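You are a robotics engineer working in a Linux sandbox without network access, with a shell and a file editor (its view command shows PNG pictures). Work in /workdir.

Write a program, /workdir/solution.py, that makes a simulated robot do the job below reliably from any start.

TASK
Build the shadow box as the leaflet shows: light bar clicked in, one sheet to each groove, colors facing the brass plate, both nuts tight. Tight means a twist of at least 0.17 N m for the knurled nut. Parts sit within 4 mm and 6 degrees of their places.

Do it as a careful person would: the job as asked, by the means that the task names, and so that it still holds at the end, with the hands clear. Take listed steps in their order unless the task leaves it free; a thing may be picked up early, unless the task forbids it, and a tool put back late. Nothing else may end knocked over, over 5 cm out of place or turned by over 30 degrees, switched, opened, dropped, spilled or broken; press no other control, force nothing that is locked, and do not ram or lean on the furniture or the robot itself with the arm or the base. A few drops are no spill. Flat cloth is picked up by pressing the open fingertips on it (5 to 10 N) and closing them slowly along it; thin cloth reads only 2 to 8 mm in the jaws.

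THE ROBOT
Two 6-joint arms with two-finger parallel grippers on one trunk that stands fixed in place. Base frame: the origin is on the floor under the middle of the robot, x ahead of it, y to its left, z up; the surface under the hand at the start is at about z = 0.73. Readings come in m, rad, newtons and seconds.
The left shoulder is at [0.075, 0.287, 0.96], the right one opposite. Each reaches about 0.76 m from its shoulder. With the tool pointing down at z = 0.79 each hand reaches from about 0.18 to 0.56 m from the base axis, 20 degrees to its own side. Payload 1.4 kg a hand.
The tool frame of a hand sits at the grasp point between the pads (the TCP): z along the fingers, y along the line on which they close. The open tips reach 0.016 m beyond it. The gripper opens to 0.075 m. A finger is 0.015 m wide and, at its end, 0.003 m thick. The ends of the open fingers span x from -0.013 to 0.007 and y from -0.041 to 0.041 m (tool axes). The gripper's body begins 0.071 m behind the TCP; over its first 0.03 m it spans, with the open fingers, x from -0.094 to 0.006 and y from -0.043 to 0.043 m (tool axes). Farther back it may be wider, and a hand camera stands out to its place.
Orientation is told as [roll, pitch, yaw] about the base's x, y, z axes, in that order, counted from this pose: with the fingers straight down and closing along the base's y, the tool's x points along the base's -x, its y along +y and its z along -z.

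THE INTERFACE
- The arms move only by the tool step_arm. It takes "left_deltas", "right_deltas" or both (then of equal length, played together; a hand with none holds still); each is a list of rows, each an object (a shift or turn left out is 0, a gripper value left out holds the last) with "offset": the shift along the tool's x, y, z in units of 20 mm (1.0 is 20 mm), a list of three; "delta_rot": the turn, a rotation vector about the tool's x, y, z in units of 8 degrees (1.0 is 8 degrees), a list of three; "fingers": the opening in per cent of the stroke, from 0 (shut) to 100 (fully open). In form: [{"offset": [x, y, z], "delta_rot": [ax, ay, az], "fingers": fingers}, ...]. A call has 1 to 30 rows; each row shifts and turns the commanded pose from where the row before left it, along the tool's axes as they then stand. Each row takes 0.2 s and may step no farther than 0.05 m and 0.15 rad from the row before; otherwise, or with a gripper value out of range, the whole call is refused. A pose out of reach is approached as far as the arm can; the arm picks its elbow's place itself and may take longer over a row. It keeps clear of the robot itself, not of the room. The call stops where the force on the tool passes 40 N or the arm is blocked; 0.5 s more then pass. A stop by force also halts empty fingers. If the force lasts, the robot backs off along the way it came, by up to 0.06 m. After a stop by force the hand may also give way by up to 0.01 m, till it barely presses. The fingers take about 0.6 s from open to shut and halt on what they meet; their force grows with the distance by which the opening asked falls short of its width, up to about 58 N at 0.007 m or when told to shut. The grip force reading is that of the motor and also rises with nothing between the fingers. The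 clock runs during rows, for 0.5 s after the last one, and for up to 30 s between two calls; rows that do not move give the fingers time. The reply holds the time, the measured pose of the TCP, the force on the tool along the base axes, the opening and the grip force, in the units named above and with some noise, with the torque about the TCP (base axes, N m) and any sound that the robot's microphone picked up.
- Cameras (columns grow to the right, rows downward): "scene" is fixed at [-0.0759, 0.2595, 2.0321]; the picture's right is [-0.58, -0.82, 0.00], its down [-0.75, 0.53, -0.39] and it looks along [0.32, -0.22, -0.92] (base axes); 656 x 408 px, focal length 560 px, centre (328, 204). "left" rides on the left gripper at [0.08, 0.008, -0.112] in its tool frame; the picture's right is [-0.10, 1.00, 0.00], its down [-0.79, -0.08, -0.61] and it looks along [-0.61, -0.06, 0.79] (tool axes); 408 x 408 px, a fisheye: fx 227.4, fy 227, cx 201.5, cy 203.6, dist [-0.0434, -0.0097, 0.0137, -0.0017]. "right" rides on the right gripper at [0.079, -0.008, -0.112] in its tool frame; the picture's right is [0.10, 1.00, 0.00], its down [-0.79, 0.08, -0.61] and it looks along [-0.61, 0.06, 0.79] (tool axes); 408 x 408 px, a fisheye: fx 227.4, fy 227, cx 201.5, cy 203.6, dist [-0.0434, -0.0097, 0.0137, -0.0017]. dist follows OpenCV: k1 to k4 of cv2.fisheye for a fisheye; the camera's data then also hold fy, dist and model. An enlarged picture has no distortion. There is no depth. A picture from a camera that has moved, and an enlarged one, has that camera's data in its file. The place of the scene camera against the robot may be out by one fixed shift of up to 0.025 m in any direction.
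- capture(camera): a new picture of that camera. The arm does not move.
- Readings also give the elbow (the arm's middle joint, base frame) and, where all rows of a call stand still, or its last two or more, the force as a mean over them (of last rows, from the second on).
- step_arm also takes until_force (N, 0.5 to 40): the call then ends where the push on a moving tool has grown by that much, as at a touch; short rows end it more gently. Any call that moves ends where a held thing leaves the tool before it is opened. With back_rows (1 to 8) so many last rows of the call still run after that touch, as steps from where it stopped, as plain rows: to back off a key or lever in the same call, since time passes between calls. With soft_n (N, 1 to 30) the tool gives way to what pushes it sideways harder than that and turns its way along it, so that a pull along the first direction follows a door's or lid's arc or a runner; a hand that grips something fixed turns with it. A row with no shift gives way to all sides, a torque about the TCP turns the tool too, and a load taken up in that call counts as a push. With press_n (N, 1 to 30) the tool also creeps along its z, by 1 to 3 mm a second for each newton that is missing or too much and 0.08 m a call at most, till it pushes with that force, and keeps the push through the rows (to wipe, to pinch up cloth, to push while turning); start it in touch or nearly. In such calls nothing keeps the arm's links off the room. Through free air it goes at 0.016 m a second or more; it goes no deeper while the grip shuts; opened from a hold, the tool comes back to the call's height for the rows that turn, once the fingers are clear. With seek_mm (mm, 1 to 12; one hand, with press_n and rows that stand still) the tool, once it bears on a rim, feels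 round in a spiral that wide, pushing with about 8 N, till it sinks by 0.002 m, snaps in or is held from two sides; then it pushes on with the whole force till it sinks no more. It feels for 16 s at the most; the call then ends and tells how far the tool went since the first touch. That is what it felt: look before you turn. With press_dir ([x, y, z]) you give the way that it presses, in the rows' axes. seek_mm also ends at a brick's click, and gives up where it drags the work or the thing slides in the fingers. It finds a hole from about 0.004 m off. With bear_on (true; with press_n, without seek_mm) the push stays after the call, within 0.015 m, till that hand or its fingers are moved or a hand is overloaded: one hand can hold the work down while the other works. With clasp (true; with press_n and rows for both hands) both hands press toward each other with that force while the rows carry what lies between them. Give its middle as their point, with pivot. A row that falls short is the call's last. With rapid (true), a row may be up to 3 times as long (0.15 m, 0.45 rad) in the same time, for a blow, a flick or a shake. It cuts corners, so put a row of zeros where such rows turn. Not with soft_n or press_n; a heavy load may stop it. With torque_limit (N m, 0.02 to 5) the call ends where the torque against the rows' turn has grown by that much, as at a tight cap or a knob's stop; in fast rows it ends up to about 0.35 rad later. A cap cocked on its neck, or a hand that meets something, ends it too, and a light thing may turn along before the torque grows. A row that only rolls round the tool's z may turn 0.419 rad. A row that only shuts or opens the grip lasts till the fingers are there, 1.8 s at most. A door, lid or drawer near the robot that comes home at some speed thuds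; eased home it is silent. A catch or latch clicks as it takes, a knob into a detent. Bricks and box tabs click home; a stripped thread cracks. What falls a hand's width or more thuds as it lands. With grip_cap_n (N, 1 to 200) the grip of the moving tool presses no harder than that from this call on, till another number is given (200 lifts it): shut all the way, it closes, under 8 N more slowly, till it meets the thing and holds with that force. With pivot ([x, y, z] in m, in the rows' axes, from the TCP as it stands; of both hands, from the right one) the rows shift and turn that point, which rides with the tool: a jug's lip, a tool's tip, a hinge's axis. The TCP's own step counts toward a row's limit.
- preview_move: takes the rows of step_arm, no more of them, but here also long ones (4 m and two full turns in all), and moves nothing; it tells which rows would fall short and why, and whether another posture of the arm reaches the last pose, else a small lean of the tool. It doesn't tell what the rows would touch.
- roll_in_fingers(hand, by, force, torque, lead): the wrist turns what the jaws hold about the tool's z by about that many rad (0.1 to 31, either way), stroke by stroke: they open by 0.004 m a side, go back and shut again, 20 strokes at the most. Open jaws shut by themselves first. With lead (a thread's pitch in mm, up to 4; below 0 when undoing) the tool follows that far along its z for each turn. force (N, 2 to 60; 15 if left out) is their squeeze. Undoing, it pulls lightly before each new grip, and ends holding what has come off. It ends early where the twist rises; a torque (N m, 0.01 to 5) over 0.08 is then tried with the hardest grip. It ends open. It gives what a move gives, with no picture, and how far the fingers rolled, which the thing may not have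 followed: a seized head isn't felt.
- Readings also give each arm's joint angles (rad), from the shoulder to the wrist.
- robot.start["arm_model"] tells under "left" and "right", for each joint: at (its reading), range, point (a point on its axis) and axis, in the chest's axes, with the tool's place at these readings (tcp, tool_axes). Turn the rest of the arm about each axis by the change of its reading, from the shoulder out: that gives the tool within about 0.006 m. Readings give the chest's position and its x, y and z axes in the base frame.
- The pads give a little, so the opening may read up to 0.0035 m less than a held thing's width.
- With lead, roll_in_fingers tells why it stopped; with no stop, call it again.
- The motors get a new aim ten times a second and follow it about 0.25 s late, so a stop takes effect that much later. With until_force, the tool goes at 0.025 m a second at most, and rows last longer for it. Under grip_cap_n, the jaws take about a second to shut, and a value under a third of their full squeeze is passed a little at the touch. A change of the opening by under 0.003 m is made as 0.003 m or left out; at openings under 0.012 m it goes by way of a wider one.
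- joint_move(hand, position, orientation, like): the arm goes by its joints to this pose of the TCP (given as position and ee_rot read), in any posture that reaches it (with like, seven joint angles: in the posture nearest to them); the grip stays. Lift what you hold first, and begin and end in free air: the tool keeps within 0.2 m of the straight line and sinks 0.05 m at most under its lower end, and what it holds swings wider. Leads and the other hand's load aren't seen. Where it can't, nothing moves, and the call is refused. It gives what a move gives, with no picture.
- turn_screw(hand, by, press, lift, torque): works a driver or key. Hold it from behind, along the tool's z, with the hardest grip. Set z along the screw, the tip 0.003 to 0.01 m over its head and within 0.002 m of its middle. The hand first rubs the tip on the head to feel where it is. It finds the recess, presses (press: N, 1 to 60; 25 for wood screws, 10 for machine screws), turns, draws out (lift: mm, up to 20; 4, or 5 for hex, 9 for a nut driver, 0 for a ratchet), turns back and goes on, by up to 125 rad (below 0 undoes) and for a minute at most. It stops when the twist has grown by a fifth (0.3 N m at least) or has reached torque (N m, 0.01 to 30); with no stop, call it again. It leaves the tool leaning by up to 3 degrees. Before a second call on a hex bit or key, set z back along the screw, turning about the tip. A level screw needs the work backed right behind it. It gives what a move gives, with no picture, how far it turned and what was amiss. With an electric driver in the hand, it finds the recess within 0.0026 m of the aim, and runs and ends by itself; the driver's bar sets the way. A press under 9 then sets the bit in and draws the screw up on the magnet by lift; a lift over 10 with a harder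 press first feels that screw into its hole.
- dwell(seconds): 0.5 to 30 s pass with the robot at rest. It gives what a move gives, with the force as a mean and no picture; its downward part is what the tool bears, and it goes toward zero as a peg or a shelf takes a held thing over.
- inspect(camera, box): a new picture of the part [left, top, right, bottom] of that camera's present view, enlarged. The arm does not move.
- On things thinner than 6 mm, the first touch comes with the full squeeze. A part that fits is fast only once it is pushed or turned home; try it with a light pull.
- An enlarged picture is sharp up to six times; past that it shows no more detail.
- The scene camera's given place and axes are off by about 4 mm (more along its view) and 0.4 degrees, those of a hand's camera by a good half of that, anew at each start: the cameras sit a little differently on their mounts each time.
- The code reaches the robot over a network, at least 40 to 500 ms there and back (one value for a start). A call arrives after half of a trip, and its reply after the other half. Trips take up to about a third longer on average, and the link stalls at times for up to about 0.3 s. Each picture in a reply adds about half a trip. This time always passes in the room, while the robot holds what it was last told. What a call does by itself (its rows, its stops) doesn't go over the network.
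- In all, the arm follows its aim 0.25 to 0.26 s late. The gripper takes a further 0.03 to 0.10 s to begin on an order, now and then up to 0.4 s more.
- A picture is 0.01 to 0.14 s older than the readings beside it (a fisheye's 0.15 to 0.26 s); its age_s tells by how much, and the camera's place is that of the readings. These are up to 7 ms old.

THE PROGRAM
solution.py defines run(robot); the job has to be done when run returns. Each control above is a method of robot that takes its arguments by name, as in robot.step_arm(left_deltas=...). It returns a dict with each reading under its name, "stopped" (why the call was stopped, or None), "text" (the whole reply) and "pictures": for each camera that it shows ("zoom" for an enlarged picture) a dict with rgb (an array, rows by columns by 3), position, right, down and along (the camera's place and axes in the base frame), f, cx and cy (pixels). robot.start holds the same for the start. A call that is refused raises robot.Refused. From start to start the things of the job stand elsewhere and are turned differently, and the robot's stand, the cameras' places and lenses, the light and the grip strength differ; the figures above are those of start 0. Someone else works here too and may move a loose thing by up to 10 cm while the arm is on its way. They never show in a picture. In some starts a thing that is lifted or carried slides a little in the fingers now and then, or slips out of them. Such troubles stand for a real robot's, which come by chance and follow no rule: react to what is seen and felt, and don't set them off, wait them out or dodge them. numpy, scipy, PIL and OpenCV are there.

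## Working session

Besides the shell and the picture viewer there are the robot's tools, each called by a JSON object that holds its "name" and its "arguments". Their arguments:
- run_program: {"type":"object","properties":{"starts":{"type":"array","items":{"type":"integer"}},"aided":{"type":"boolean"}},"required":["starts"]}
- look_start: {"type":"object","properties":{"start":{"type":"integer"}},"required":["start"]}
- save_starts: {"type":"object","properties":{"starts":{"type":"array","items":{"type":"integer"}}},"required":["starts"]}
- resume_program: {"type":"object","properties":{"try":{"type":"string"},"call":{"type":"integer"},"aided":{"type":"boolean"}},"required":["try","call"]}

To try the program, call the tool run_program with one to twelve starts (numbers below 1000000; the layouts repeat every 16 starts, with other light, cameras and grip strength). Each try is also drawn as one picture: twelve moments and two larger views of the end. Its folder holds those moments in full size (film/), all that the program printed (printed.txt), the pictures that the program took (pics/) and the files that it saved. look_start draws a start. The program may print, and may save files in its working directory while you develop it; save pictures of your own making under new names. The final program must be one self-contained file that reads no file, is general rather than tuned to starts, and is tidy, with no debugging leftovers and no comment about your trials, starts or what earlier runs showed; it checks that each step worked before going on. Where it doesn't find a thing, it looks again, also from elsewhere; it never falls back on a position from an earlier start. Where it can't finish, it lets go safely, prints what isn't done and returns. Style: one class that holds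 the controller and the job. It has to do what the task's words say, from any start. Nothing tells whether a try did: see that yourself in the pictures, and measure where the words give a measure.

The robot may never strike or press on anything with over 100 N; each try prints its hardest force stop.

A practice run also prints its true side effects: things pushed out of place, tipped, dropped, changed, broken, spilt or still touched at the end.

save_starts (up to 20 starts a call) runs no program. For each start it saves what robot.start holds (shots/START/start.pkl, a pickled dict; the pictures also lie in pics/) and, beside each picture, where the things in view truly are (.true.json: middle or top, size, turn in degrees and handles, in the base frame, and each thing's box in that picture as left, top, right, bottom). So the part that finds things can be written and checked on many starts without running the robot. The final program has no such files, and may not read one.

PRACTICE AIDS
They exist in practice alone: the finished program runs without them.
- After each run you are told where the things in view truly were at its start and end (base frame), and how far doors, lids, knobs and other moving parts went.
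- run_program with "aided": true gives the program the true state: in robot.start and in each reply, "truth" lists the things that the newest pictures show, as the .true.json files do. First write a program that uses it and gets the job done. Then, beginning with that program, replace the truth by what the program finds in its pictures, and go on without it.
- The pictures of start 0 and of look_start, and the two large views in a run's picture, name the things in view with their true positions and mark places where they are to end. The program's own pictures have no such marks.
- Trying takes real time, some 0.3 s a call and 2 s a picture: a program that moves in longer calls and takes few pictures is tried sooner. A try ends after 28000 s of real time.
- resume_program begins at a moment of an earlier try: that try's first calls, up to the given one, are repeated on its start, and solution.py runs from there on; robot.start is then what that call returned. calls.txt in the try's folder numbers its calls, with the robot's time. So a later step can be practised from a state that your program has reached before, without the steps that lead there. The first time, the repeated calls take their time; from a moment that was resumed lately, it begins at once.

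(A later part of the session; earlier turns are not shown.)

```bash
cd /workdir; ls; wc -l src/*.py; cat runs/057_start61/log.txt | cut -c1-220 | tail -80
```

```text
__pycache__
dev
pics
runs
shots
solution.py
src
start0
tmp
   216 src/a_math.py
   189 src/b_shapes.py
   155 src/c_vision.py
   353 src/d_filter.py
   131 src/e_motion.py
   149 src/f_plan.py
   237 src/g_find.py
   245 src/h_hold.py
   122 src/i_seat.py
   210 src/j_steps.py
    77 src/k_main.py
  2084 total
 watch left True -120
 front[125] squirrel -90.0 88/0.55 58/0.62
 move#504 left rows 24 at [ 210  441 1019] lag [-0.4  0.6 -0.9  0.1  0.3  0.2] F [-0.2 -0.8 -1.5] Tz -0.01 gap 74.9
 grip left 18.0 -> 17.6 (0 N)
 move#506 left rows 21 at [422 353 772] lag [ 1.   0.4  2.1  0.4 -0.4 -0.1] F [ 0.1 -0.3  0.5] Tz -0.02 gap 17.6
 see[126] left q0.60/0.61/0.42/0.41/0.41 n180 s2.3 squirrel [-3.9 -4.9  5.2] [-0.5  -0.72  0.5 ] 
 move#508 left rows 8 at [423 344 764] lag [ 0.2 -0.7  0.9 -0.2  0.4 -0.1] F [ 1.   2.1 -1.3] Tz 0.01 gap 17.6
 see[127] left q0.46/0.51/0.63/0.63/0.15 n175 s1.3 squirrel [ 5.9  3.2 -4.4] [1.37 2.17 4.5 ] 
   truth#510 rabbit paper-cut [418 215 791 -92   3]
   truth#510 cat paper-cut [542 211 791 -92   3]
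   truth#510 squirrel paper-cut [353 218 756 -92  90]
   truth#510 paper-cut tray [414 177 742 -92   0]
 move#510 left rows 10 at [437 326 760] lag [ 4.8  6.9  8.6 -0.4 -0.3  1.4] F [-0.1  4.1  1.5] Tz -0.02 gap 17.6
 grip left 0.0 -> 0.0 (46 N)
 grip left 18.0 -> 17.6 (0 N)
!! squirrel: the fingers have missed the squirrel @fit_sheet>take>set_right>take_up>take_hold
   ?? model off: left side [   2. -158.    1.] paper tray [ 11. -17.   0.] squirrel [-101.  -24.   -0.] cat [ 15. -24.  -0.] rabbit [ 15. -18.   0.]
== before recovery ('squirrel',): checkpoint 513 t=742 cpu=51
 move#514 left rows 1 at [438 319 764] lag [ 0.3 -1.3  0.4 -0.1 -0.1 -0.2] F [0.6 0.8 0.9] Tz 0.01 gap 18.0
 move#515 left rows 5 at [436 316 770] lag [-2.  -2.9 -3.9 -0.3  0.5 -0.4] F [-0.5  1.3 -0.8] Tz 0.03 gap 18.0
 move#516 right rows 1 at [ 211 -445 1023] lag [ 0.  -0.2 -0.2  0.1  0.1 -0.1] F [-1.5  0.1  0. ] Tz 0.03 gap 74.9
 grip left 0.0 -> 0.0 (46 N)
 move#519 left rows 30 at [453 268 960] lag [-1.3 -4.   0.1 -0.3 -0.2 -0.5] F [-0.3 -0.3 -0.9] Tz 0.01 gap 0.0
 pick[134] left squirrel at [531. 213. 733.] 88 0.52 0.29 0.48 0.44 0.19 0.67 0.27 0.39 0.56 0.28 0.37 0.49 0.25 0.46 0.44 0.52 0.48 0.53 0.56 0.23 0.50 0.00 0.47 0.30 0.46 0.39 0.42 0.28 0.48 0.31 0.41 0.53 0.44 0.38 0.
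 see[164] left q0.94 n144 s0.3 squirrel [ 0.  -0.4 -1.7] [-0.09 -0.21 -0.02] 
 grip left 20.0 -> 20.2 (0 N)
 move#558 left rows 11 at [536 191 883] lag [-0.6  0.   0.4  0.2  0.1 -0.1] F [-4.4  0.6 -0.6] Tz -0.02 gap 20.2
 see[165] left q0.74/0.74/0.76/0.76/0.70 n226 s1.0 squirrel [3.6 1.5 1.4] [-0.37 -1.1   0.6 ] 
 move#560 left rows 7 at [538 190 871] lag [ 0.2 -0.3  0.9 -0.2 -0.  -0.1] F [4.2 0.1 0. ] Tz -0.01 gap 20.2
 see[166] left q0.73/0.74/0.57/0.62/0.60 n211 s0.9 squirrel [ 0.8  0.6 -0.1] [ 0.02 -1.14  0.2 ] 
 move#562 left rows 8 at [538 191 848] lag [ 0.3 -1.2 -0.3 -0.  -0.2 -0.2] F [ 3.9 -0.8  0.3] Tz 0.00 gap 20.2
 grip left 0.0 -> 1.4 (60 N)
 move#564 left rows 1 at [538 189 848] lag [ 0.1 -1.4 -0.   0.  -0.  -0.1] F [ 4.4 -0.3  1.1] Tz 0.02 gap 1.4
   truth#565 cat paper-cut [566 205 852 -92   2]
 move#565 left rows 10 at [557 186 910] lag [19.3 -3.2 -0.5 -0.7 -4.4  0.1] F [-3.8  0.3 -2. ] Tz 0.00 gap 1.4
   truth#566 cat paper-cut [290 -74 963 -91   4]
 move#566 left rows 19 at [ 286 -102 1017] lag [-1.8  2.3 -2.4  0.7 -0.1 -0.2] F [ 2.5 -2.9  1.4] Tz -0.03 gap 1.4
 grip right 75.0 -> 74.9 (0 N)
 move#568 right rows 25 at [ 199 -256  996] lag [ 1.5 -2.4 -0.3 -0.6  0.2 -0.5] F [-0.6 -1.6  1.1] Tz -0.05 gap 74.9
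 watch right True 65
 see[167] right q0.53/0.64/0.75/0.63 n690 s1.2 squirrel [-6.1 -0.3  4.6] [ 0.31  3.03 -0.08]; plinth [-1.1  0.7  0.2] [ 0.16 -0.01 -0.1 ] 0.79/224 0.66/35 0.75/370 0.64/61
      rel [ -8.4  -2.6 151.4] [ 0.28  3.76 -0.2 ]
 see[168] left q0.66/0.66 n520 s0.9 squirrel [-0.4 -0.2  1.1] [-0.09 -0.07  0.12]; plinth [ 0.8 -0.8  1.4] [-0.07 -0.12  0.06] 0.77/178 0.69/126 0.00/0 0.57/216
      rel [ -9.1  -2.2 151.1] [ 0.27  3.8  -0.14]
   truth#571 cat paper-cut [290 -81 936 -91   0]
 move#571 left rows 7 at [ 288 -103  990] lag [0.4 1.1 1.  0.3 0.1 0.1] F [ 1.6 -1.5 -0.4] Tz 0.05 gap 1.4
 see[169] right q0.69/0.71/0.72/0.72/0.72/0.72/0.24/0.12/0.10/0.12/0.09/0.09 n887 s1.6 squirrel [ 1.1 -1.3 -0. ] [-0.15 -0.25 -0.04]; plinth [-0.2 -0.3 -0. ] [-0.03  0.    0.07] 0.76/227 0.56/76 0.75/429 0.68/155
      rel [ -0.4  -1.1 123.2] [-0.28  0.07  0.  ]
 see[170] left q0.72/0.73 n492 s1.0 squirrel [-0.6  0.3 -0.3] [0.11 0.24 0.02]; plinth [-1.5  0.3 -0.4] [-0.02  0.18  0.08] 0.81/176 0.92/77 0.00/0 0.61/239
      rel [  0.   -1.2 123.3] [-0.15  0.14 -0.06]
 move#574 left rows 5 at [ 288 -104  985] lag [ 0.2 -0.7  1.3  0.   0.1 -0. ] F [ 1.2 -4.   1.1] Tz 0.03 gap 1.4
   off squirrel [0.6 0.2 1.3] [-0.06  0.03 -0.01]
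   truth#575 cat paper-cut [292 -81 919 -91   0]
 move#575 left rows 7 at [ 288 -104  974] lag [ 0.  -0.5 -0.6  0.1  0.  -0. ] F [ 1.8 -2.5  1. ] Tz 0.03 gap 1.4
   off squirrel [  0.1  -0.  106.4] [-0.06  0.16 -0.01]
   truth#576 cat paper-cut [292 -81 910 -91   0]
 move#576 left rows 2 at [ 288 -104  965] lag [ 0.3 -0.6  0.   0.   0.1 -0. ] F [ 1.1 -3.1  1.2] Tz -0.01 gap 1.4
   off squirrel [ 0.5  0.1 98. ] [-0.06  0.05 -0.  ]
   truth#577 cat paper-cut [292 -81 888 -91   0]
 move#577 left rows 4 at [ 287 -105  943] lag [-0.6 -1.3  1.  -0.   0.   0.1] F [ 1.8 -2.6  0.8] Tz -0.02 gap 1.4
   off squirrel [ 1.2 -0.8 76. ] [-0.04  0.    0.12]
   truth#578 cat paper-cut [292 -81 818 -91   0]
 move#578 left rows 13 at [ 287 -104  871] lag [-1.2 -0.8  3.1 -0.3 -0.   0.1] F [-0.3  0.7  1. ] Tz -0.01 gap 1.4
   off squirrel [ 1.1 -1.1  4. ] [ 0.01 -0.22  0.1 ]
 see[171] right q0.41/0.39/0.57/0.47/0.24/0.36/0.17/0.27/0.18/0.28/0.22/0.24 n999 s0.7 squirrel [-2.1 -0.1  1.7] [-0.15  0.73 -0.51]; plinth [-0.2 -0.1  0.3] [-0.11  0.06  0.08] 0.58/43 0.55/361 0.71/333 0.51/262
      rel [-0.8 -1.2  5.4] [-0.03  0.45 -0.49]
 see[172] left q0.77 n657 s2.6 squirrel [-2.2 -1.4 -1.9] [-0.58  0.47  0.23]; plinth [ 0.1 -1.4 -1.2] [-0.15 -0.01 -0.2 ] 0.83/154 0.92/100 0.88/126 0.64/277
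      rel [-3.1 -1.3  4.6] [-0.46  0.94 -0.06]
   off squirrel [-3.1 -1.3  4.6] [-0.46  0.94 -0.06]
 move#581 left rows 1 at [ 287 -105  873] lag [-0.6 -0.7  0.2 -0.2 -0.2  0. ] F [ 1.2 -1.7 -0.5] Tz -0.01 gap 1.4
 grip left 7.0 -> 6.8 (0 N)
 move#583 left rows 8 at [ 288 -103  910] lag [ 0.2  1.4 -1.9  0.3  0.2  0.1] F [-0.4 -0.4 -0.9] Tz 0.00 gap 6.8
 see[173] right q0.62/0.62/0.61/0.62 n1060 s1.2 squirrel [0.2 0.6 0.3] [-0.23 -0.05  0.01]; plinth [0.2 0.3 0. ] [ 0.01 -0.01 -0.05] 0.84/61 0.55/370 0.73/366 0.51/263
      rel [-0.   0.3  0.3] [-0.24 -0.05  0.06]
   off squirrel [-0.   0.3  0.3] [-0.24 -0.05  0.06]
 move#585 right rows 23 at [ 210 -439 1020] lag [-0.3  1.  -0.4  0.4 -0.   0.1] F [-1.   1.6 -1.1] Tz 0.01 gap 74.9
== slide in the squirrel: checkpoint 586 t=834 cpu=74
@@ slide in the squirrel True
 move#587 left rows 24 at [ 209  440 1017] lag [-0.5 -0.3 -2.8 -0.6  0.4  0.1] F [1.3 1.  1.4] Tz -0.02 gap 6.8
end t=840
```

```bash
cd /workdir; cat src/a_math.py src/b_shapes.py src/c_vision.py
```

```text
"""Builds the shadow box with two arms and their hand cameras.

The arms' readings are several degrees off, so the program keeps a model of the scene: the
shape of every part, where it stands and how each arm errs. A Kalman filter fits that model
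to the edges in each picture, and every move is aimed through it.
"""
from contextlib import suppress
from functools import lru_cache, partial
from itertools import chain as linked, islice, product, repeat
from types import SimpleNamespace

import cv2
import numpy as np
from scipy.optimize import linear_sum_assignment
from scipy.sparse.csgraph import dijkstra
from scipy.spatial import ConvexHull
from scipy.spatial.distance import cdist
from scipy.spatial.transform import Rotation

MM = 0.001
DEG = np.pi / 180
X, Y, Z = np.eye(3)
COMPASS = np.array([X, Y, -X, -Y])


# ---------------------------------------------------------------- rigid motions

def turn(vector):
    return cv2.Rodrigues(np.asarray(vector, float))[0]


def frame(position=(0, 0, 0), rotation=None):
    pose = np.eye(4)
    pose[:3, 3] = position
    if rotation is not None:
        pose[:3, :3] = rotation
    return pose


def spot(x=0.0, y=0.0, z=0.0, yaw=0.0):
    return frame((x, y, z), turn(Z * yaw))


def spin(vector):
    return frame(rotation=turn(vector))


def inverse(pose):
    return frame(-pose[:3, :3].T @ pose[:3, 3], pose[:3, :3].T)


def carry(pose, points):
    return np.asarray(points) @ pose[:3, :3].T + pose[:3, 3]


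def nudge(twist):
    return frame(twist[:3], turn(twist[3:]))


def twist_of(pose):
    return np.r_[pose[:3, 3], Rotation.from_matrix(pose[:3, :3]).as_rotvec()]


def adjoint(pose):
    """Maps a small motion in a frame's own axes to the same motion about the base origin."""
    rotation, matrix = pose[:3, :3], np.zeros((6, 6))
    matrix[:3, :3] = matrix[3:, 3:] = rotation
    matrix[:3, 3:] = np.cross(pose[:3, 3], rotation.T).T
    return matrix


def between(first, second, share):
    step = twist_of(inverse(first) @ second)
    return first @ nudge(step * share)


def lifted(pose, height):
    return spot(z=height) @ pose


def heading(pose):
    return np.arctan2(pose[1, 0], pose[0, 0])


def wrap(angle):
    return (angle + np.pi) % (2 * np.pi) - np.pi


def fan(yaw, width):
    """Directions about a given one (all in degrees), the nearest first."""
    return yaw + np.array(sorted(range(-width, width + 1, 15), key=abs))


def unit(vectors):
    return vectors / (np.linalg.norm(vectors, axis=-1, keepdims=True) + 1e-12)


def outside(points, low, high):
    """Distance from a box, below zero within it."""
    gaps = np.maximum(low - points, points - high)
    return np.sqrt((gaps.clip(0) ** 2).sum(-1)) + gaps.max(-1).clip(None, 0)


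# ---------------------------------------------------------------- the arms

HANDS = {"left": 1, "right": -1}
OTHER = {"left": "right", "right": "left"}
TIP = np.array([0.0, 0.0, 0.016])
DOWN = np.diag([-1.0, 1.0, -1.0])
SHOULDER = np.array([0.06, 0.3, 0.96])
SHOULDER_OUT, UPPER_ARM, WRIST = 0.02, 0.264, 0.074
FOREARM, ELBOW_BEND = np.hypot(0.245, 0.06), np.arctan2(0.06, 0.245)
TCP_FROM_WRIST = np.array([0.044, 0.0, 0.1663])
JOINT_LOW = np.array([-2.583, -1.536, ELBOW_BEND + 0.15, -1.536, 0.035, -2.059])
JOINT_HIGH = np.array([3.019, 2.059, 3.054, 1.536, 3.107, 2.059])
# How far the arm reaches out round each of arm_points.
GIRTH = np.r_[0.035, np.full(15, 0.047)]
LINK_MASS = np.array([1.2, 1.0, 0.4, 0.4, 0.7])
STIFFNESS = np.array([80, 80, 80, 10, 10, 10])
FRICTION = np.array([0.004, 0.0005, 0.002, 0.0065, 0.007, 0.006])
FRICTION_PER_TORQUE = np.array([0, 0.0017, 0.0017, 0, 0, 0])


def pointing(yaw=0.0, tilt=0.0, lean=0.0):
    """Tool axes: fingers down, tilted away from the camera's side, leant, then turned."""
    return turn(Z * yaw) @ turn(X * lean) @ turn(-Y * tilt) @ DOWN


def pinch(point, *angles):
    """The tool's pose with its fingertips at a point (millimetres)."""
    return frame(np.array(point) * MM, pointing(*angles)) @ frame(-TIP)


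def swivel(point, vector):
    return frame(point) @ spin(vector) @ frame(-point)


def shoulder(hand):
    return SHOULDER * [1, HANDS[hand], 1]


def chain(hand, joints):
    """A point on each joint's axis, the axes, and the tool's pose."""
    side = HANDS[hand]
    base = turn(-Z * side * joints[0])
    out, across = base[:, 0], base[:, 1]
    fore = joints[1] + joints[2] - ELBOW_BEND
    wrist = base @ turn(Y * (joints[1:4].sum() - np.pi))
    tool = wrist @ turn(X * side * (joints[4] - np.pi / 2)) @ turn(Z * side * joints[5]) @ DOWN
    links = [shoulder(hand), SHOULDER_OUT * out,
             UPPER_ARM * (np.sin(joints[1]) * out + np.cos(joints[1]) * Z),
             FOREARM * (np.sin(fore) * out + np.cos(fore) * Z), -WRIST * wrist[:, 2], np.zeros(3)]
    points = np.cumsum(links, axis=0)
    axes = np.array([-side * Z, across, across, across, side * wrist[:, 0], -side * tool[:, 2]])
    return points, axes, frame(points[5] + tool @ TCP_FROM_WRIST, tool)


def solve(hand, pose):
    """Joint angles for a tool pose; past full stretch the elbow's angle tells by how much."""
    side = HANDS[hand]
    centre = carry(pose, -TCP_FROM_WRIST) - shoulder(hand)
    azimuth = np.arctan2(centre[1], centre[0])
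    m = turn(-Z * azimuth) @ pose[:3, :3] @ DOWN
    pitch, swing = np.arctan2(m[0, 2], m[2, 2]), -np.arcsin(np.clip(m[1, 2], -1, 1))
    out = np.hypot(centre[0], centre[1]) - SHOULDER_OUT + WRIST * np.sin(pitch)
    up = centre[2] + WRIST * np.cos(pitch)
    cosine = (out ** 2 + up ** 2 - UPPER_ARM ** 2 - FOREARM ** 2) / (2 * UPPER_ARM * FOREARM)
    elbow = np.arccos(max(cosine, -1)) if cosine <= 1 else 1 - cosine
    lift = np.arctan2(out, up) - np.arctan2(FOREARM * np.sin(elbow),
                                            UPPER_ARM + FOREARM * np.cos(elbow))
    elbow += ELBOW_BEND
    return np.array([-side * azimuth, lift, elbow, pitch + np.pi - lift - elbow,
                     side * swing + np.pi / 2, side * np.arctan2(m[1, 0], m[1, 1])])


def arm_points(hand, joints):
    """Points in the motor that stands out ahead of the wrist, and along the links to the wrist."""
    points, axes, _ = chain(hand, joints)
    motor = 0.1 * points[3] + 0.9 * points[4] + 0.055 * HANDS[hand] * axes[4]
    return np.vstack([motor, *np.linspace(points[1:4], points[2:5], 6)[1:]])


def joint_room(joints):
    """Angle left to the nearest joint limit; below zero the posture is out of reach."""
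    room = np.minimum(joints - JOINT_LOW, JOINT_HIGH - joints)
    room[2] /= 2
    return room.min()


def strain(postures):
    """What it costs to take these postures: about one at a joint's limit, soon less within it."""
    return np.exp(-min(map(joint_room, postures)) / (4 * DEG))


def gravity_torques(points, axes, tool):
    centres = np.array([(points[1] + points[2]) / 2, (points[2] + points[3]) / 2, points[4],
                        points[4], carry(tool, [-0.04, 0, -0.1])])
    masses = 9.8 * LINK_MASS * (np.arange(1, 6) >= np.arange(6)[:, None])
    moments = masses @ centres - masses.sum(1)[:, None] * points
    return axes[:, 1] * moments[:, 0] - axes[:, 0] * moments[:, 1]


def screws(hand, joints):
    """How each joint shifts and turns the tool."""
    points, axes, tool = chain(hand, joints)
    return np.c_[np.cross(axes, tool[:3, 3] - points), axes].T


def lag_terms(hand, joints, way, anchor):
    """How far joints lag their aim: by friction, the aim's offset, own weight and the load."""
    points, axes, tool = chain(hand, joints)
    torques, motions = gravity_torques(points, axes, tool), screws(hand, joints)
    friction = np.diag(way * (FRICTION + FRICTION_PER_TORQUE * abs(torques)))
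    offset = np.linalg.solve(motions.T @ motions + 1e-4 * np.eye(6), motions.T)
    return np.c_[friction, offset @ adjoint(frame(anchor - tool[:3, 3])),
                 np.diag(torques / STIFFNESS)[:, 1:3], motions[2] / STIFFNESS]


# ---------------------------------------------------------------- shapes (millimetres)

def solid(points, tone=0, edges=True):
    """A convex piece. Its tone tells if its outline is darker (-1) than what lies behind."""
    hull = ConvexHull(np.array(points, float) * MM, qhull_options="Qt")
    piece = SimpleNamespace(hulls=[hull], edges=[])
    for face, other in enumerate(hull.neighbors if edges else []):
        for k in np.flatnonzero(other > face):
            first, second = hull.equations[face, :3], hull.equations[other[k], :3]
            if first @ second < 0.9999:
                ends = hull.points[np.delete(hull.simplices[face], k)]
                piece.edges.append([*ends.ravel(), *first, *second, first @ second > 0.85, tone])
    return piece


def block(xs, ys, zs, **kind):
    return solid(list(product(xs, ys, zs)), **kind)


def ring(x, y, z, radius, count=24):
    angles = np.arange(count) * 2 * np.pi / count
    return [(x + radius * np.cos(a), y + radius * np.sin(a), z) for a in angles]


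def rod(x, y, radius, low, high, count=24, **kind):
    return solid(ring(x, y, low, radius, count) + ring(x, y, high, radius, count), **kind)


def lines(points, normal, closed=True):
    """Edges that lie in a face: the rim of a slot, the border of a print."""
    points = np.array(points, float) * MM
    pairs = list(zip(points, np.roll(points, -1, axis=0)))[:None if closed else -1]
    return SimpleNamespace(hulls=[], edges=[[*a, *b, *normal, *normal, False, 0] for a, b in pairs])


def rectangle(xs, ys, z):
    return lines([(xs[0], ys[0], z), (xs[1], ys[0], z), (xs[1], ys[1], z), (xs[0], ys[1], z)], Z)


def skin(hulls, spacing=9 * MM):
    """Points spread over the faces of convex pieces."""
    points = []
    for a, b, c in np.vstack([hull.points[hull.simplices] for hull in hulls]):
        count = int(1.5 * np.linalg.norm([b - a, c - b, a - c], axis=1).max() / spacing) + 1
        i, j = np.triu_indices(count + 1)
        points.append(a + np.outer(j, b - a) / count + np.outer(i, c - b) / count)
    points = np.vstack(points)
    spaced = points[np.unique(np.round(points / spacing), axis=0, return_index=True)[1]]
    return np.vstack([spaced] + [hull.points[hull.vertices] for hull in hulls])


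def shape(*pieces, width=0, colour=None, fallen=()):
    """Edges to be seen, planes that hide, boxes to keep clear of, and the ways it may rest."""
    hulls = [hull for piece in pieces for hull in piece.hulls]
    corners = np.vstack([hull.points[hull.vertices] for hull in hulls])
    along = Y if np.ptp(corners[:, 1]) > np.ptp(corners[:, 0]) + MM else X
    rests = [spin(along * angle * DEG) for angle in (0, *fallen)]
    rests = [frame(-carry(rest, corners.mean(0)) * (1, 1, 0) * (k > 0)
                   - Z * carry(rest, corners)[:, 2].min()) @ rest for k, rest in enumerate(rests)]
    return SimpleNamespace(edges=np.array([e for piece in pieces for e in piece.edges], float),
                           planes=[np.unique(hull.equations.round(7), axis=0) for hull in hulls],
                           boxes=np.array([(hull.min_bound, hull.max_bound) for hull in hulls]),
                           corners=corners, skin=skin(hulls), along=along, rests=rests,
                           width=width * MM, colour=colour)


def both(size):
    return -size, size


def plinth_shape():
    plate = [(x, -62.6, z) for x, z in ((-35, 6), (35, 6), (35, 20), (-35, 20))]
    pieces = [block(both(112), both(62), (0, 26), tone=-1),
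              rectangle(both(60.4), (30.45, 39.55), 26), lines(plate, -Y)]
    for s in both(1):
        rings = [ring(s * 99, 0, z, radius, 16) for z, radius in ((25, 3), (164.5, 3), (167, 1.5))]
        pieces += [rectangle((s * 71, s * 85.5), both(50.25), 26), solid(np.vstack(rings))]
    return shape(*pieces, width=22.5, colour=WALNUT)


def side_shape():
    body = block(both(7), both(50), (0, 132), tone=-1)
    body.edges = [e for e in body.edges if min(e[0], e[3]) < 0 or min(e[2], e[5]) < MM]
    teeth, grooves = [(7, -50, 132)], []
    for y in np.arange(-3, 4) * 14:
        teeth += [(7, y - 3.8, 132), (-1, y - 3.8, 132), (-1, y + 3.8, 132), (7, y + 3.8, 132)]
        wall = [(3.8, 132), (1.75, 123), (1.75, 17)]
        groove = [(7, y - w, z) for w, z in wall] + [(7, y + w, z) for w, z in wall[::-1]]
        grooves.append(lines(groove, X, closed=False))
    return shape(body, *grooves, lines(teeth + [(7, 50, 132)], Z, closed=False), width=14,
                 colour=WALNUT, fallen=both(30) + both(90))


def bar_shape():
    places = (np.arange(8) - 3.5) * 14.3
    lamps = [rectangle((x - 2.63, x + 2.63), both(2.63), 18.2) for x in places]
    return shape(block(both(60), both(4.3), (0, 18)), *lamps, width=8.6, colour=WHITE, fallen=[90])


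def lid_shape():
    holes = [lines(ring(x, 0, 12, 3.5, 12), Z) for x in both(99)]
    return shape(block(both(112), both(62), (0, 12), tone=-1), rod(0, 0, 11, 24, 36, edges=False),
                 *holes, width=22, colour=WALNUT)


def nut_shape():
    return shape(rod(0, 0, 11.2, 4, 14), rod(0, 0, 6.5, 0, 5, 12),
                 lines(ring(0, 0, 14, 3.3, 12), Z), width=22.4, colour=BRASS, fallen=[90])


def tray_shape(sheet_racks, side_racks=()):
    pieces = []
    for s in both(1):
        for inset in (0, 3.8):
            pieces += [lines([(s * (130 - inset), y, 12) for y in both(152)], Z, closed=False),
                       lines([(x, s * (160 - inset), 12) for x in both(122)], Z, closed=False)]
        pieces += [block((s * 130, s * 126), both(160), (0, 12), edges=False),
                   block(both(130), (s * 160, s * 156), (0, 12), edges=False)]
        for x, y in sheet_racks:
            pieces.append(block((x - 55, x + 55), (y + s * 1.8, y + s * 8.2), (5, 24)))
        for x, y in side_racks:
            pieces.append(block((x + s * 8, x + s * 14.3), (y - 35, y + 35), (5, 21)))
    return shape(block(both(126), both(156), (0, 5), edges=False), *pieces, width=3.8)


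@lru_cache(maxsize=None)
def hand_shape(gap):
    """Fingers, rails, motor and camera in the tool frame, for an opening in millimetres."""
    pieces = [block((-95, 8), both(44), (-95, -62), edges=False),
              rod(-44, 0, 30, -200, -93, 8, edges=False),
              block((-14, 72), both(13), (-127, -116), edges=False)]
    sections = [(16, -4.5, 3), (-10, -30, 8), (-32, -52, 19), (-53, -97, 31), (-68, -97, 31)]
    for s, pair in product(both(1), zip(sections, sections[1:])):
        pieces.append(solid([(x, s * (gap / 2 + y), z) for z, back, thick in pair
                             for x in (back, 7) for y in (0, thick)], edges=False))
    for s, ends in product(both(1), FINGER_OUTLINE):
        pieces.append(lines([(x, s * (gap / 2 + y), z) for x, y, z in ends], X, closed=False))
    form = shape(*pieces, block((72, 104), both(20), (-137, -105), edges=False))
    form.planes.pop()
    return form


def edge_pinches(half, highest, yaw=0):
    """Grasps of a plate by its faces, along its foot and its upright edges."""
    spots = [(s * (half - 12), z, 90 * s) for s in both(1) for z in np.linspace(12, highest, 4)]
    spots += [(x, 12, 180) for x in (12 - half, 0, half - 12)]
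    return [spot(yaw=yaw) @ spot(x * MM, 0, z * MM) @ spin(Y * (angle + skew) * DEG)
            @ pinch(0 * Z, way)
            for x, z, angle in spots for skew in (-50, -25, 0, 25, 50) for way in (0, np.pi)]


def room_between(first, second, pose):
    """The least gap between two shapes, the second at a pose in the frame of the first."""
    return min((carry(motion, form.skin) @ planes[:, :3].T + planes[:, 3]).max(1).min()
               for form, other, motion in ((second, first, pose), (first, second, inverse(pose)))
               for planes in other.planes)


FINGER_OUTLINE = [((7, 1, 15.1), (7, 2.6, 15.1)), ((7, 3.35, 12), (7, 6, -3)),
                  ((-4.1, 0, 16), (-19.9, 0, -3))]
WALNUT, BRASS, WHITE, PAPER = (108, 79, 65), (220, 190, 80), (300, 295, 270), (200, 195, 185)
PAPER_RACKS = [(-38, y) for y in (-124, -62, 0, 62, 124)]
SIDE_RACKS = [(95, -75), (95, 75)]
WOOD_RACKS = [(0, 78), (0, 128)]
PLINTH, SIDE, BAR, LID, NUT = plinth_shape(), side_shape(), bar_shape(), lid_shape(), nut_shape()
SHEET = shape(block(both(76.4), both(1.2), (0, 112)), width=2.4, fallen=(85, 70, 40))
SHEET_BORDER = MM * np.array([(x, -1.2, z) for x in range(-70, 71, 10) for z in range(67, 108, 10)
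                              if abs(x) == 70 or z == 107])
# The sheets with their colours, in the order of their grooves from the back.
SHEETS = {"back board": (190, 160, 55), "moon": (105, 135, 165), "fir": (75, 118, 85),
          "squirrel": (115, 60, 55), "cat": (172, 105, 60), "rabbit": (45, 45, 45),
          "front pane": PAPER}
TRAYS = {"left": "paper tray", "right": "wood tray"}
RACKED = {"left": list(SHEETS)[1:-1], "right": ["back board", "front pane"]}
NUTS = {"left": "left nut", "right": "right nut"}
BASES = ["paper tray", "wood tray", "plinth"]
LOOSE = {"lid": LID, "light bar": BAR, "right nut": NUT, "left nut": NUT}
PAPER_TRAY, WOOD_TRAY = tray_shape(PAPER_RACKS, SIDE_RACKS), tray_shape(WOOD_RACKS)
TABLE, TRAY_FLOOR, LID_TOP, SHELF_FRONT = 0.73, 5 * MM, 152 * MM, 0.16
# The shelf that the arms stand on, and their shoulders.
TRUNK = shape(block((-300, SHELF_FRONT / MM), both(440), (790, 875)),
              *[rod(60, y, 55, 875, 1000, 8) for y in both(300)])
# Boxes to keep clear of: the table, the shelf, the robot's back and its chest.
FURNITURE = [[(-1, -2, 0), (2, 2, TABLE)], TRUNK.boxes[0],
             [(-0.3, -0.2, 0), (0.02, 0.2, 2)], [(-0.3, -0.12, 0), (0.07, 0.12, 2)]]
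# The leaning leaflet as a flight of steps, measured from midway between the trays.
LEAFLET = np.array([[(0.225 + 0.035 * k, -0.33, 0), (0.5, 0.3, 0.8 + 0.067 * k)] for k in range(4)])


# ---------------------------------------------------------------- pictures

def project(picture, points):
    """Pixels of points given in the camera's frame."""
    if "dist" in picture:
        radius = np.hypot(points[..., 0], points[..., 1]) + 1e-12
        angle = np.arctan2(radius, points[..., 2])
        scale = angle * np.polyval([*picture["dist"][::-1], 1], angle ** 2) / radius
    else:
        scale = 1 / np.maximum(points[..., 2], 1e-6)
    focal = picture["f"], picture.get("fy", picture["f"])
    return points[..., :2] * scale[..., None] * focal + (picture["cx"], picture["cy"])


def in_picture(picture, pixels, border=3):
    size = np.array(picture["rgb"].shape[1::-1])
    inside = ((pixels > border) & (pixels < size - border)).all(-1)
    if "dist" in picture:
        inside &= np.linalg.norm(pixels - size / 2, axis=-1) < 0.53 * size[0]
    return inside


def pick(image, pixels):
    grid = (pixels - 0.5).astype(np.float32)
    return cv2.remap(image, grid[..., 0], grid[..., 1], cv2.INTER_LINEAR,
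                     borderMode=cv2.BORDER_REPLICATE)


def tint(colours):
    """Colours as points that lie the closer together the more alike they look."""
    red, green, blue = np.moveaxis(np.asarray(colours, np.float32), -1, 0)
    total = red + green + blue + 30
    return np.stack([(red - green) / total, (green - blue) / total, 0.08 * np.log(total)], axis=-1)


def likeness(colours, wanted):
    tolerance = 0.035 + 0.2 * np.linalg.norm(tint(wanted)[:2])
    return np.exp(-0.5 * ((tint(colours) - tint(wanted)) ** 2).sum(-1) / tolerance ** 2)


def edge_fields(view):
    """For eight courses, how clearly an edge of that course passes near each pixel."""
    slopes = np.stack([cv2.Sobel(view, -1, 0, 1), cv2.Sobel(view, -1, 1, 0)], axis=-1) / 4
    brightness = view.mean(2) + 30
    fields = []
    for angle in np.arange(8) * np.pi / 8:
        across = slopes @ np.float32([-np.sin(angle), np.cos(angle)])
        along = slopes @ np.float32([np.cos(angle), np.sin(angle)])
        contrast = (np.linalg.norm(across, axis=2) - 2 * np.linalg.norm(along, axis=2)) / brightness
        contrast = cv2.GaussianBlur(contrast, (0, 0), 1).clip(0)
        field = cv2.dilate(contrast / (contrast + 0.08), np.ones((3, 3)))
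        fields.append(cv2.GaussianBlur(field, (0, 0), 1))
    return [field - 0.5 * cv2.blur(field, (25, 25)) for field in fields]


def template(form, rest):
    """A resting shape from above: marks on its edges, their courses, spots on it and round it."""
    upward = (form.edges[:, 6:12].reshape(-1, 2, 3) @ rest[2, :3]).max(1)
    edges = form.edges[upward > upward.max() - 0.01]
    starts, ends = carry(rest, edges[:, :3]), carry(rest, edges[:, 3:6])
    run = np.r_[0, np.cumsum(np.linalg.norm(ends - starts, axis=1))]
    places = np.interp((np.arange(120) + 0.5) / 120 * run[-1], run, range(len(run)))
    which = places.astype(int)
    courses = (ends - starts)[which]
    marks = starts[which] + (places - which)[:, None] * courses
    top, half = Z * np.median(marks[:, 2]), np.ptp(marks, axis=0) / 2
    spots = top + half * [(x, y, 0) for x in np.linspace(-0.7, 0.7, 6) for y in both(0.4)]
    rim = COMPASS * (half + 7 * MM)
    halo = [top + rim[k] + np.outer(np.linspace(-0.4, 0.4, 5), rim[k - 1]) for k in range(4)]
    return marks, np.arctan2(courses[:, 1], courses[:, 0]), spots, halo


def screened(points, eye, planes):
    """Which points a convex piece hides from the eye."""
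    start = points @ planes[:, :3].T + planes[:, 3] + 0.25 * MM
    slope = planes[:, :3] @ eye + planes[:, 3] + 0.25 * MM - start
    share = -start / np.where(abs(slope) < 1e-12, 1e-12, slope)
    enters = np.where(slope < 0, share, 0).max(1, initial=0)
    leaves = np.where(slope >= 0, share, 1).min(1, initial=1)
    return enters < leaves


def behind_trunk(points, eye):
    return np.any([screened(points, eye, planes) for planes in TRUNK.planes], axis=0)


def edge_profiles(picture, marks, reach):
    """Strength (0 to 1) and slope of colour steps across each mark, at half-pixel steps."""
    steps = np.arange(-2 * reach - 1, 2 * reach + 2) / 2
    across = marks.pixels[:, None] + steps[:, None] * marks.normals[:, None]
    along = marks.normals[:, None, ::-1] * (-1.5, 1.5)
    strips = [pick(picture["smooth"], across + k * along) for k in (-1, 0, 1)]
    strip = sum(strips) / 3
    change = strip[:, 2:] - strip[:, :-2]
    slope = np.linalg.norm(change, axis=2)
    askew = np.linalg.norm(strips[2] - strips[0], axis=2)[:, 1:-1] / 3
    contrast = (slope - askew - picture["grain"]) / (strip[:, 1:-1].mean(2) + 30)
    strength = np.clip(contrast / 0.07, 0, None)
    strength = strength / (1 + strength)
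    strength[change.sum(2) * marks.tones[:, None] > 0] *= 0.3
    peak = np.zeros_like(slope, bool)
    peak[:, 1:-1] = (slope[:, 1:-1] >= slope[:, 2:]) & (slope[:, 1:-1] > slope[:, :-2])
    return strength * peak * in_picture(picture, across[:, 1:-1], 1), slope


def nearest_edges(strength, slope, spread):
    """Distance to the likeliest edge across each mark, and that edge's strength."""
    steps = (np.arange(strength.shape[1]) - strength.shape[1] // 2) / 2
    best = (strength * np.exp(-0.5 * (steps / spread) ** 2)).argmax(1).clip(1, len(steps) - 2)
    rows = np.arange(len(best))
    before, middle, after = (slope[rows, best + k] for k in (-1, 0, 1))
    shift = (before - after) / np.minimum(2 * (before - 2 * middle + after), -1e-6)
    return steps[best] + shift.clip(-0.5, 0.5) / 2, strength[rows, best]


def shown_share(marks, which, hits=0.0, count=0.5):
    """The share of some marks that lie on edges, with so many hits in so many taken for granted."""
    due = np.maximum(marks.due, marks.hits)
    return (marks.hits[which].sum() + hits) / (due[which].sum() + count)


def all_round(marks):
    """How well the marks lie on edges, with each of the four sides counted alike."""
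    outward = np.sign((marks.normals * (marks.pixels - marks.pixels.mean(0))).sum(1))
    angles = np.arctan2(*marks.normals.T * outward)
    sides = np.round((angles - np.angle(np.exp(2j * angles).sum()) / 2) / (np.pi / 2)) % 4
    return np.mean([shown_share(marks, sides == k) for k in range(4)])


def likeliest_shift(strength, modes, rng):
    """Anneals a swarm over the uncertain directions; modes holds pixels per sigma."""
    sizes = np.sqrt((modes ** 2).mean(0))
    swarm = rng.normal(size=(1500, len(sizes))) * 1.3
    swarm[0] = 0
    middle, rows = strength.shape[1] // 2, np.arange(len(strength)) * strength.shape[1]
    blur = max(sizes[0] / 2.5, 1.2)
    while True:
        width = int(4 * blur) + 1
        field = strength.copy()
        for k in range(1, width):
            fade = np.exp(-0.5 * (k / 2 / blur) ** 2)
            np.maximum(field[:, k:], strength[:, :-k] * fade, out=field[:, k:])
            np.maximum(field[:, :-k], strength[:, k:] * fade, out=field[:, :-k])
        cells = (swarm @ modes.T * 2 + middle + 0.5).astype(int).clip(0, 2 * middle)
        scores = field.ravel()[cells + rows].mean(1) - 0.002 * (swarm ** 2).sum(1)
        elite = swarm[np.argsort(-scores)[:100]]
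        if blur < 0.8:
            return elite[0]
        swarm = np.repeat(elite, 12, axis=0)
        swarm += rng.normal(size=swarm.shape) * np.minimum(0.5 * blur / sizes, 0.6)
        swarm[:100] = elite
        blur /= 1.3
```

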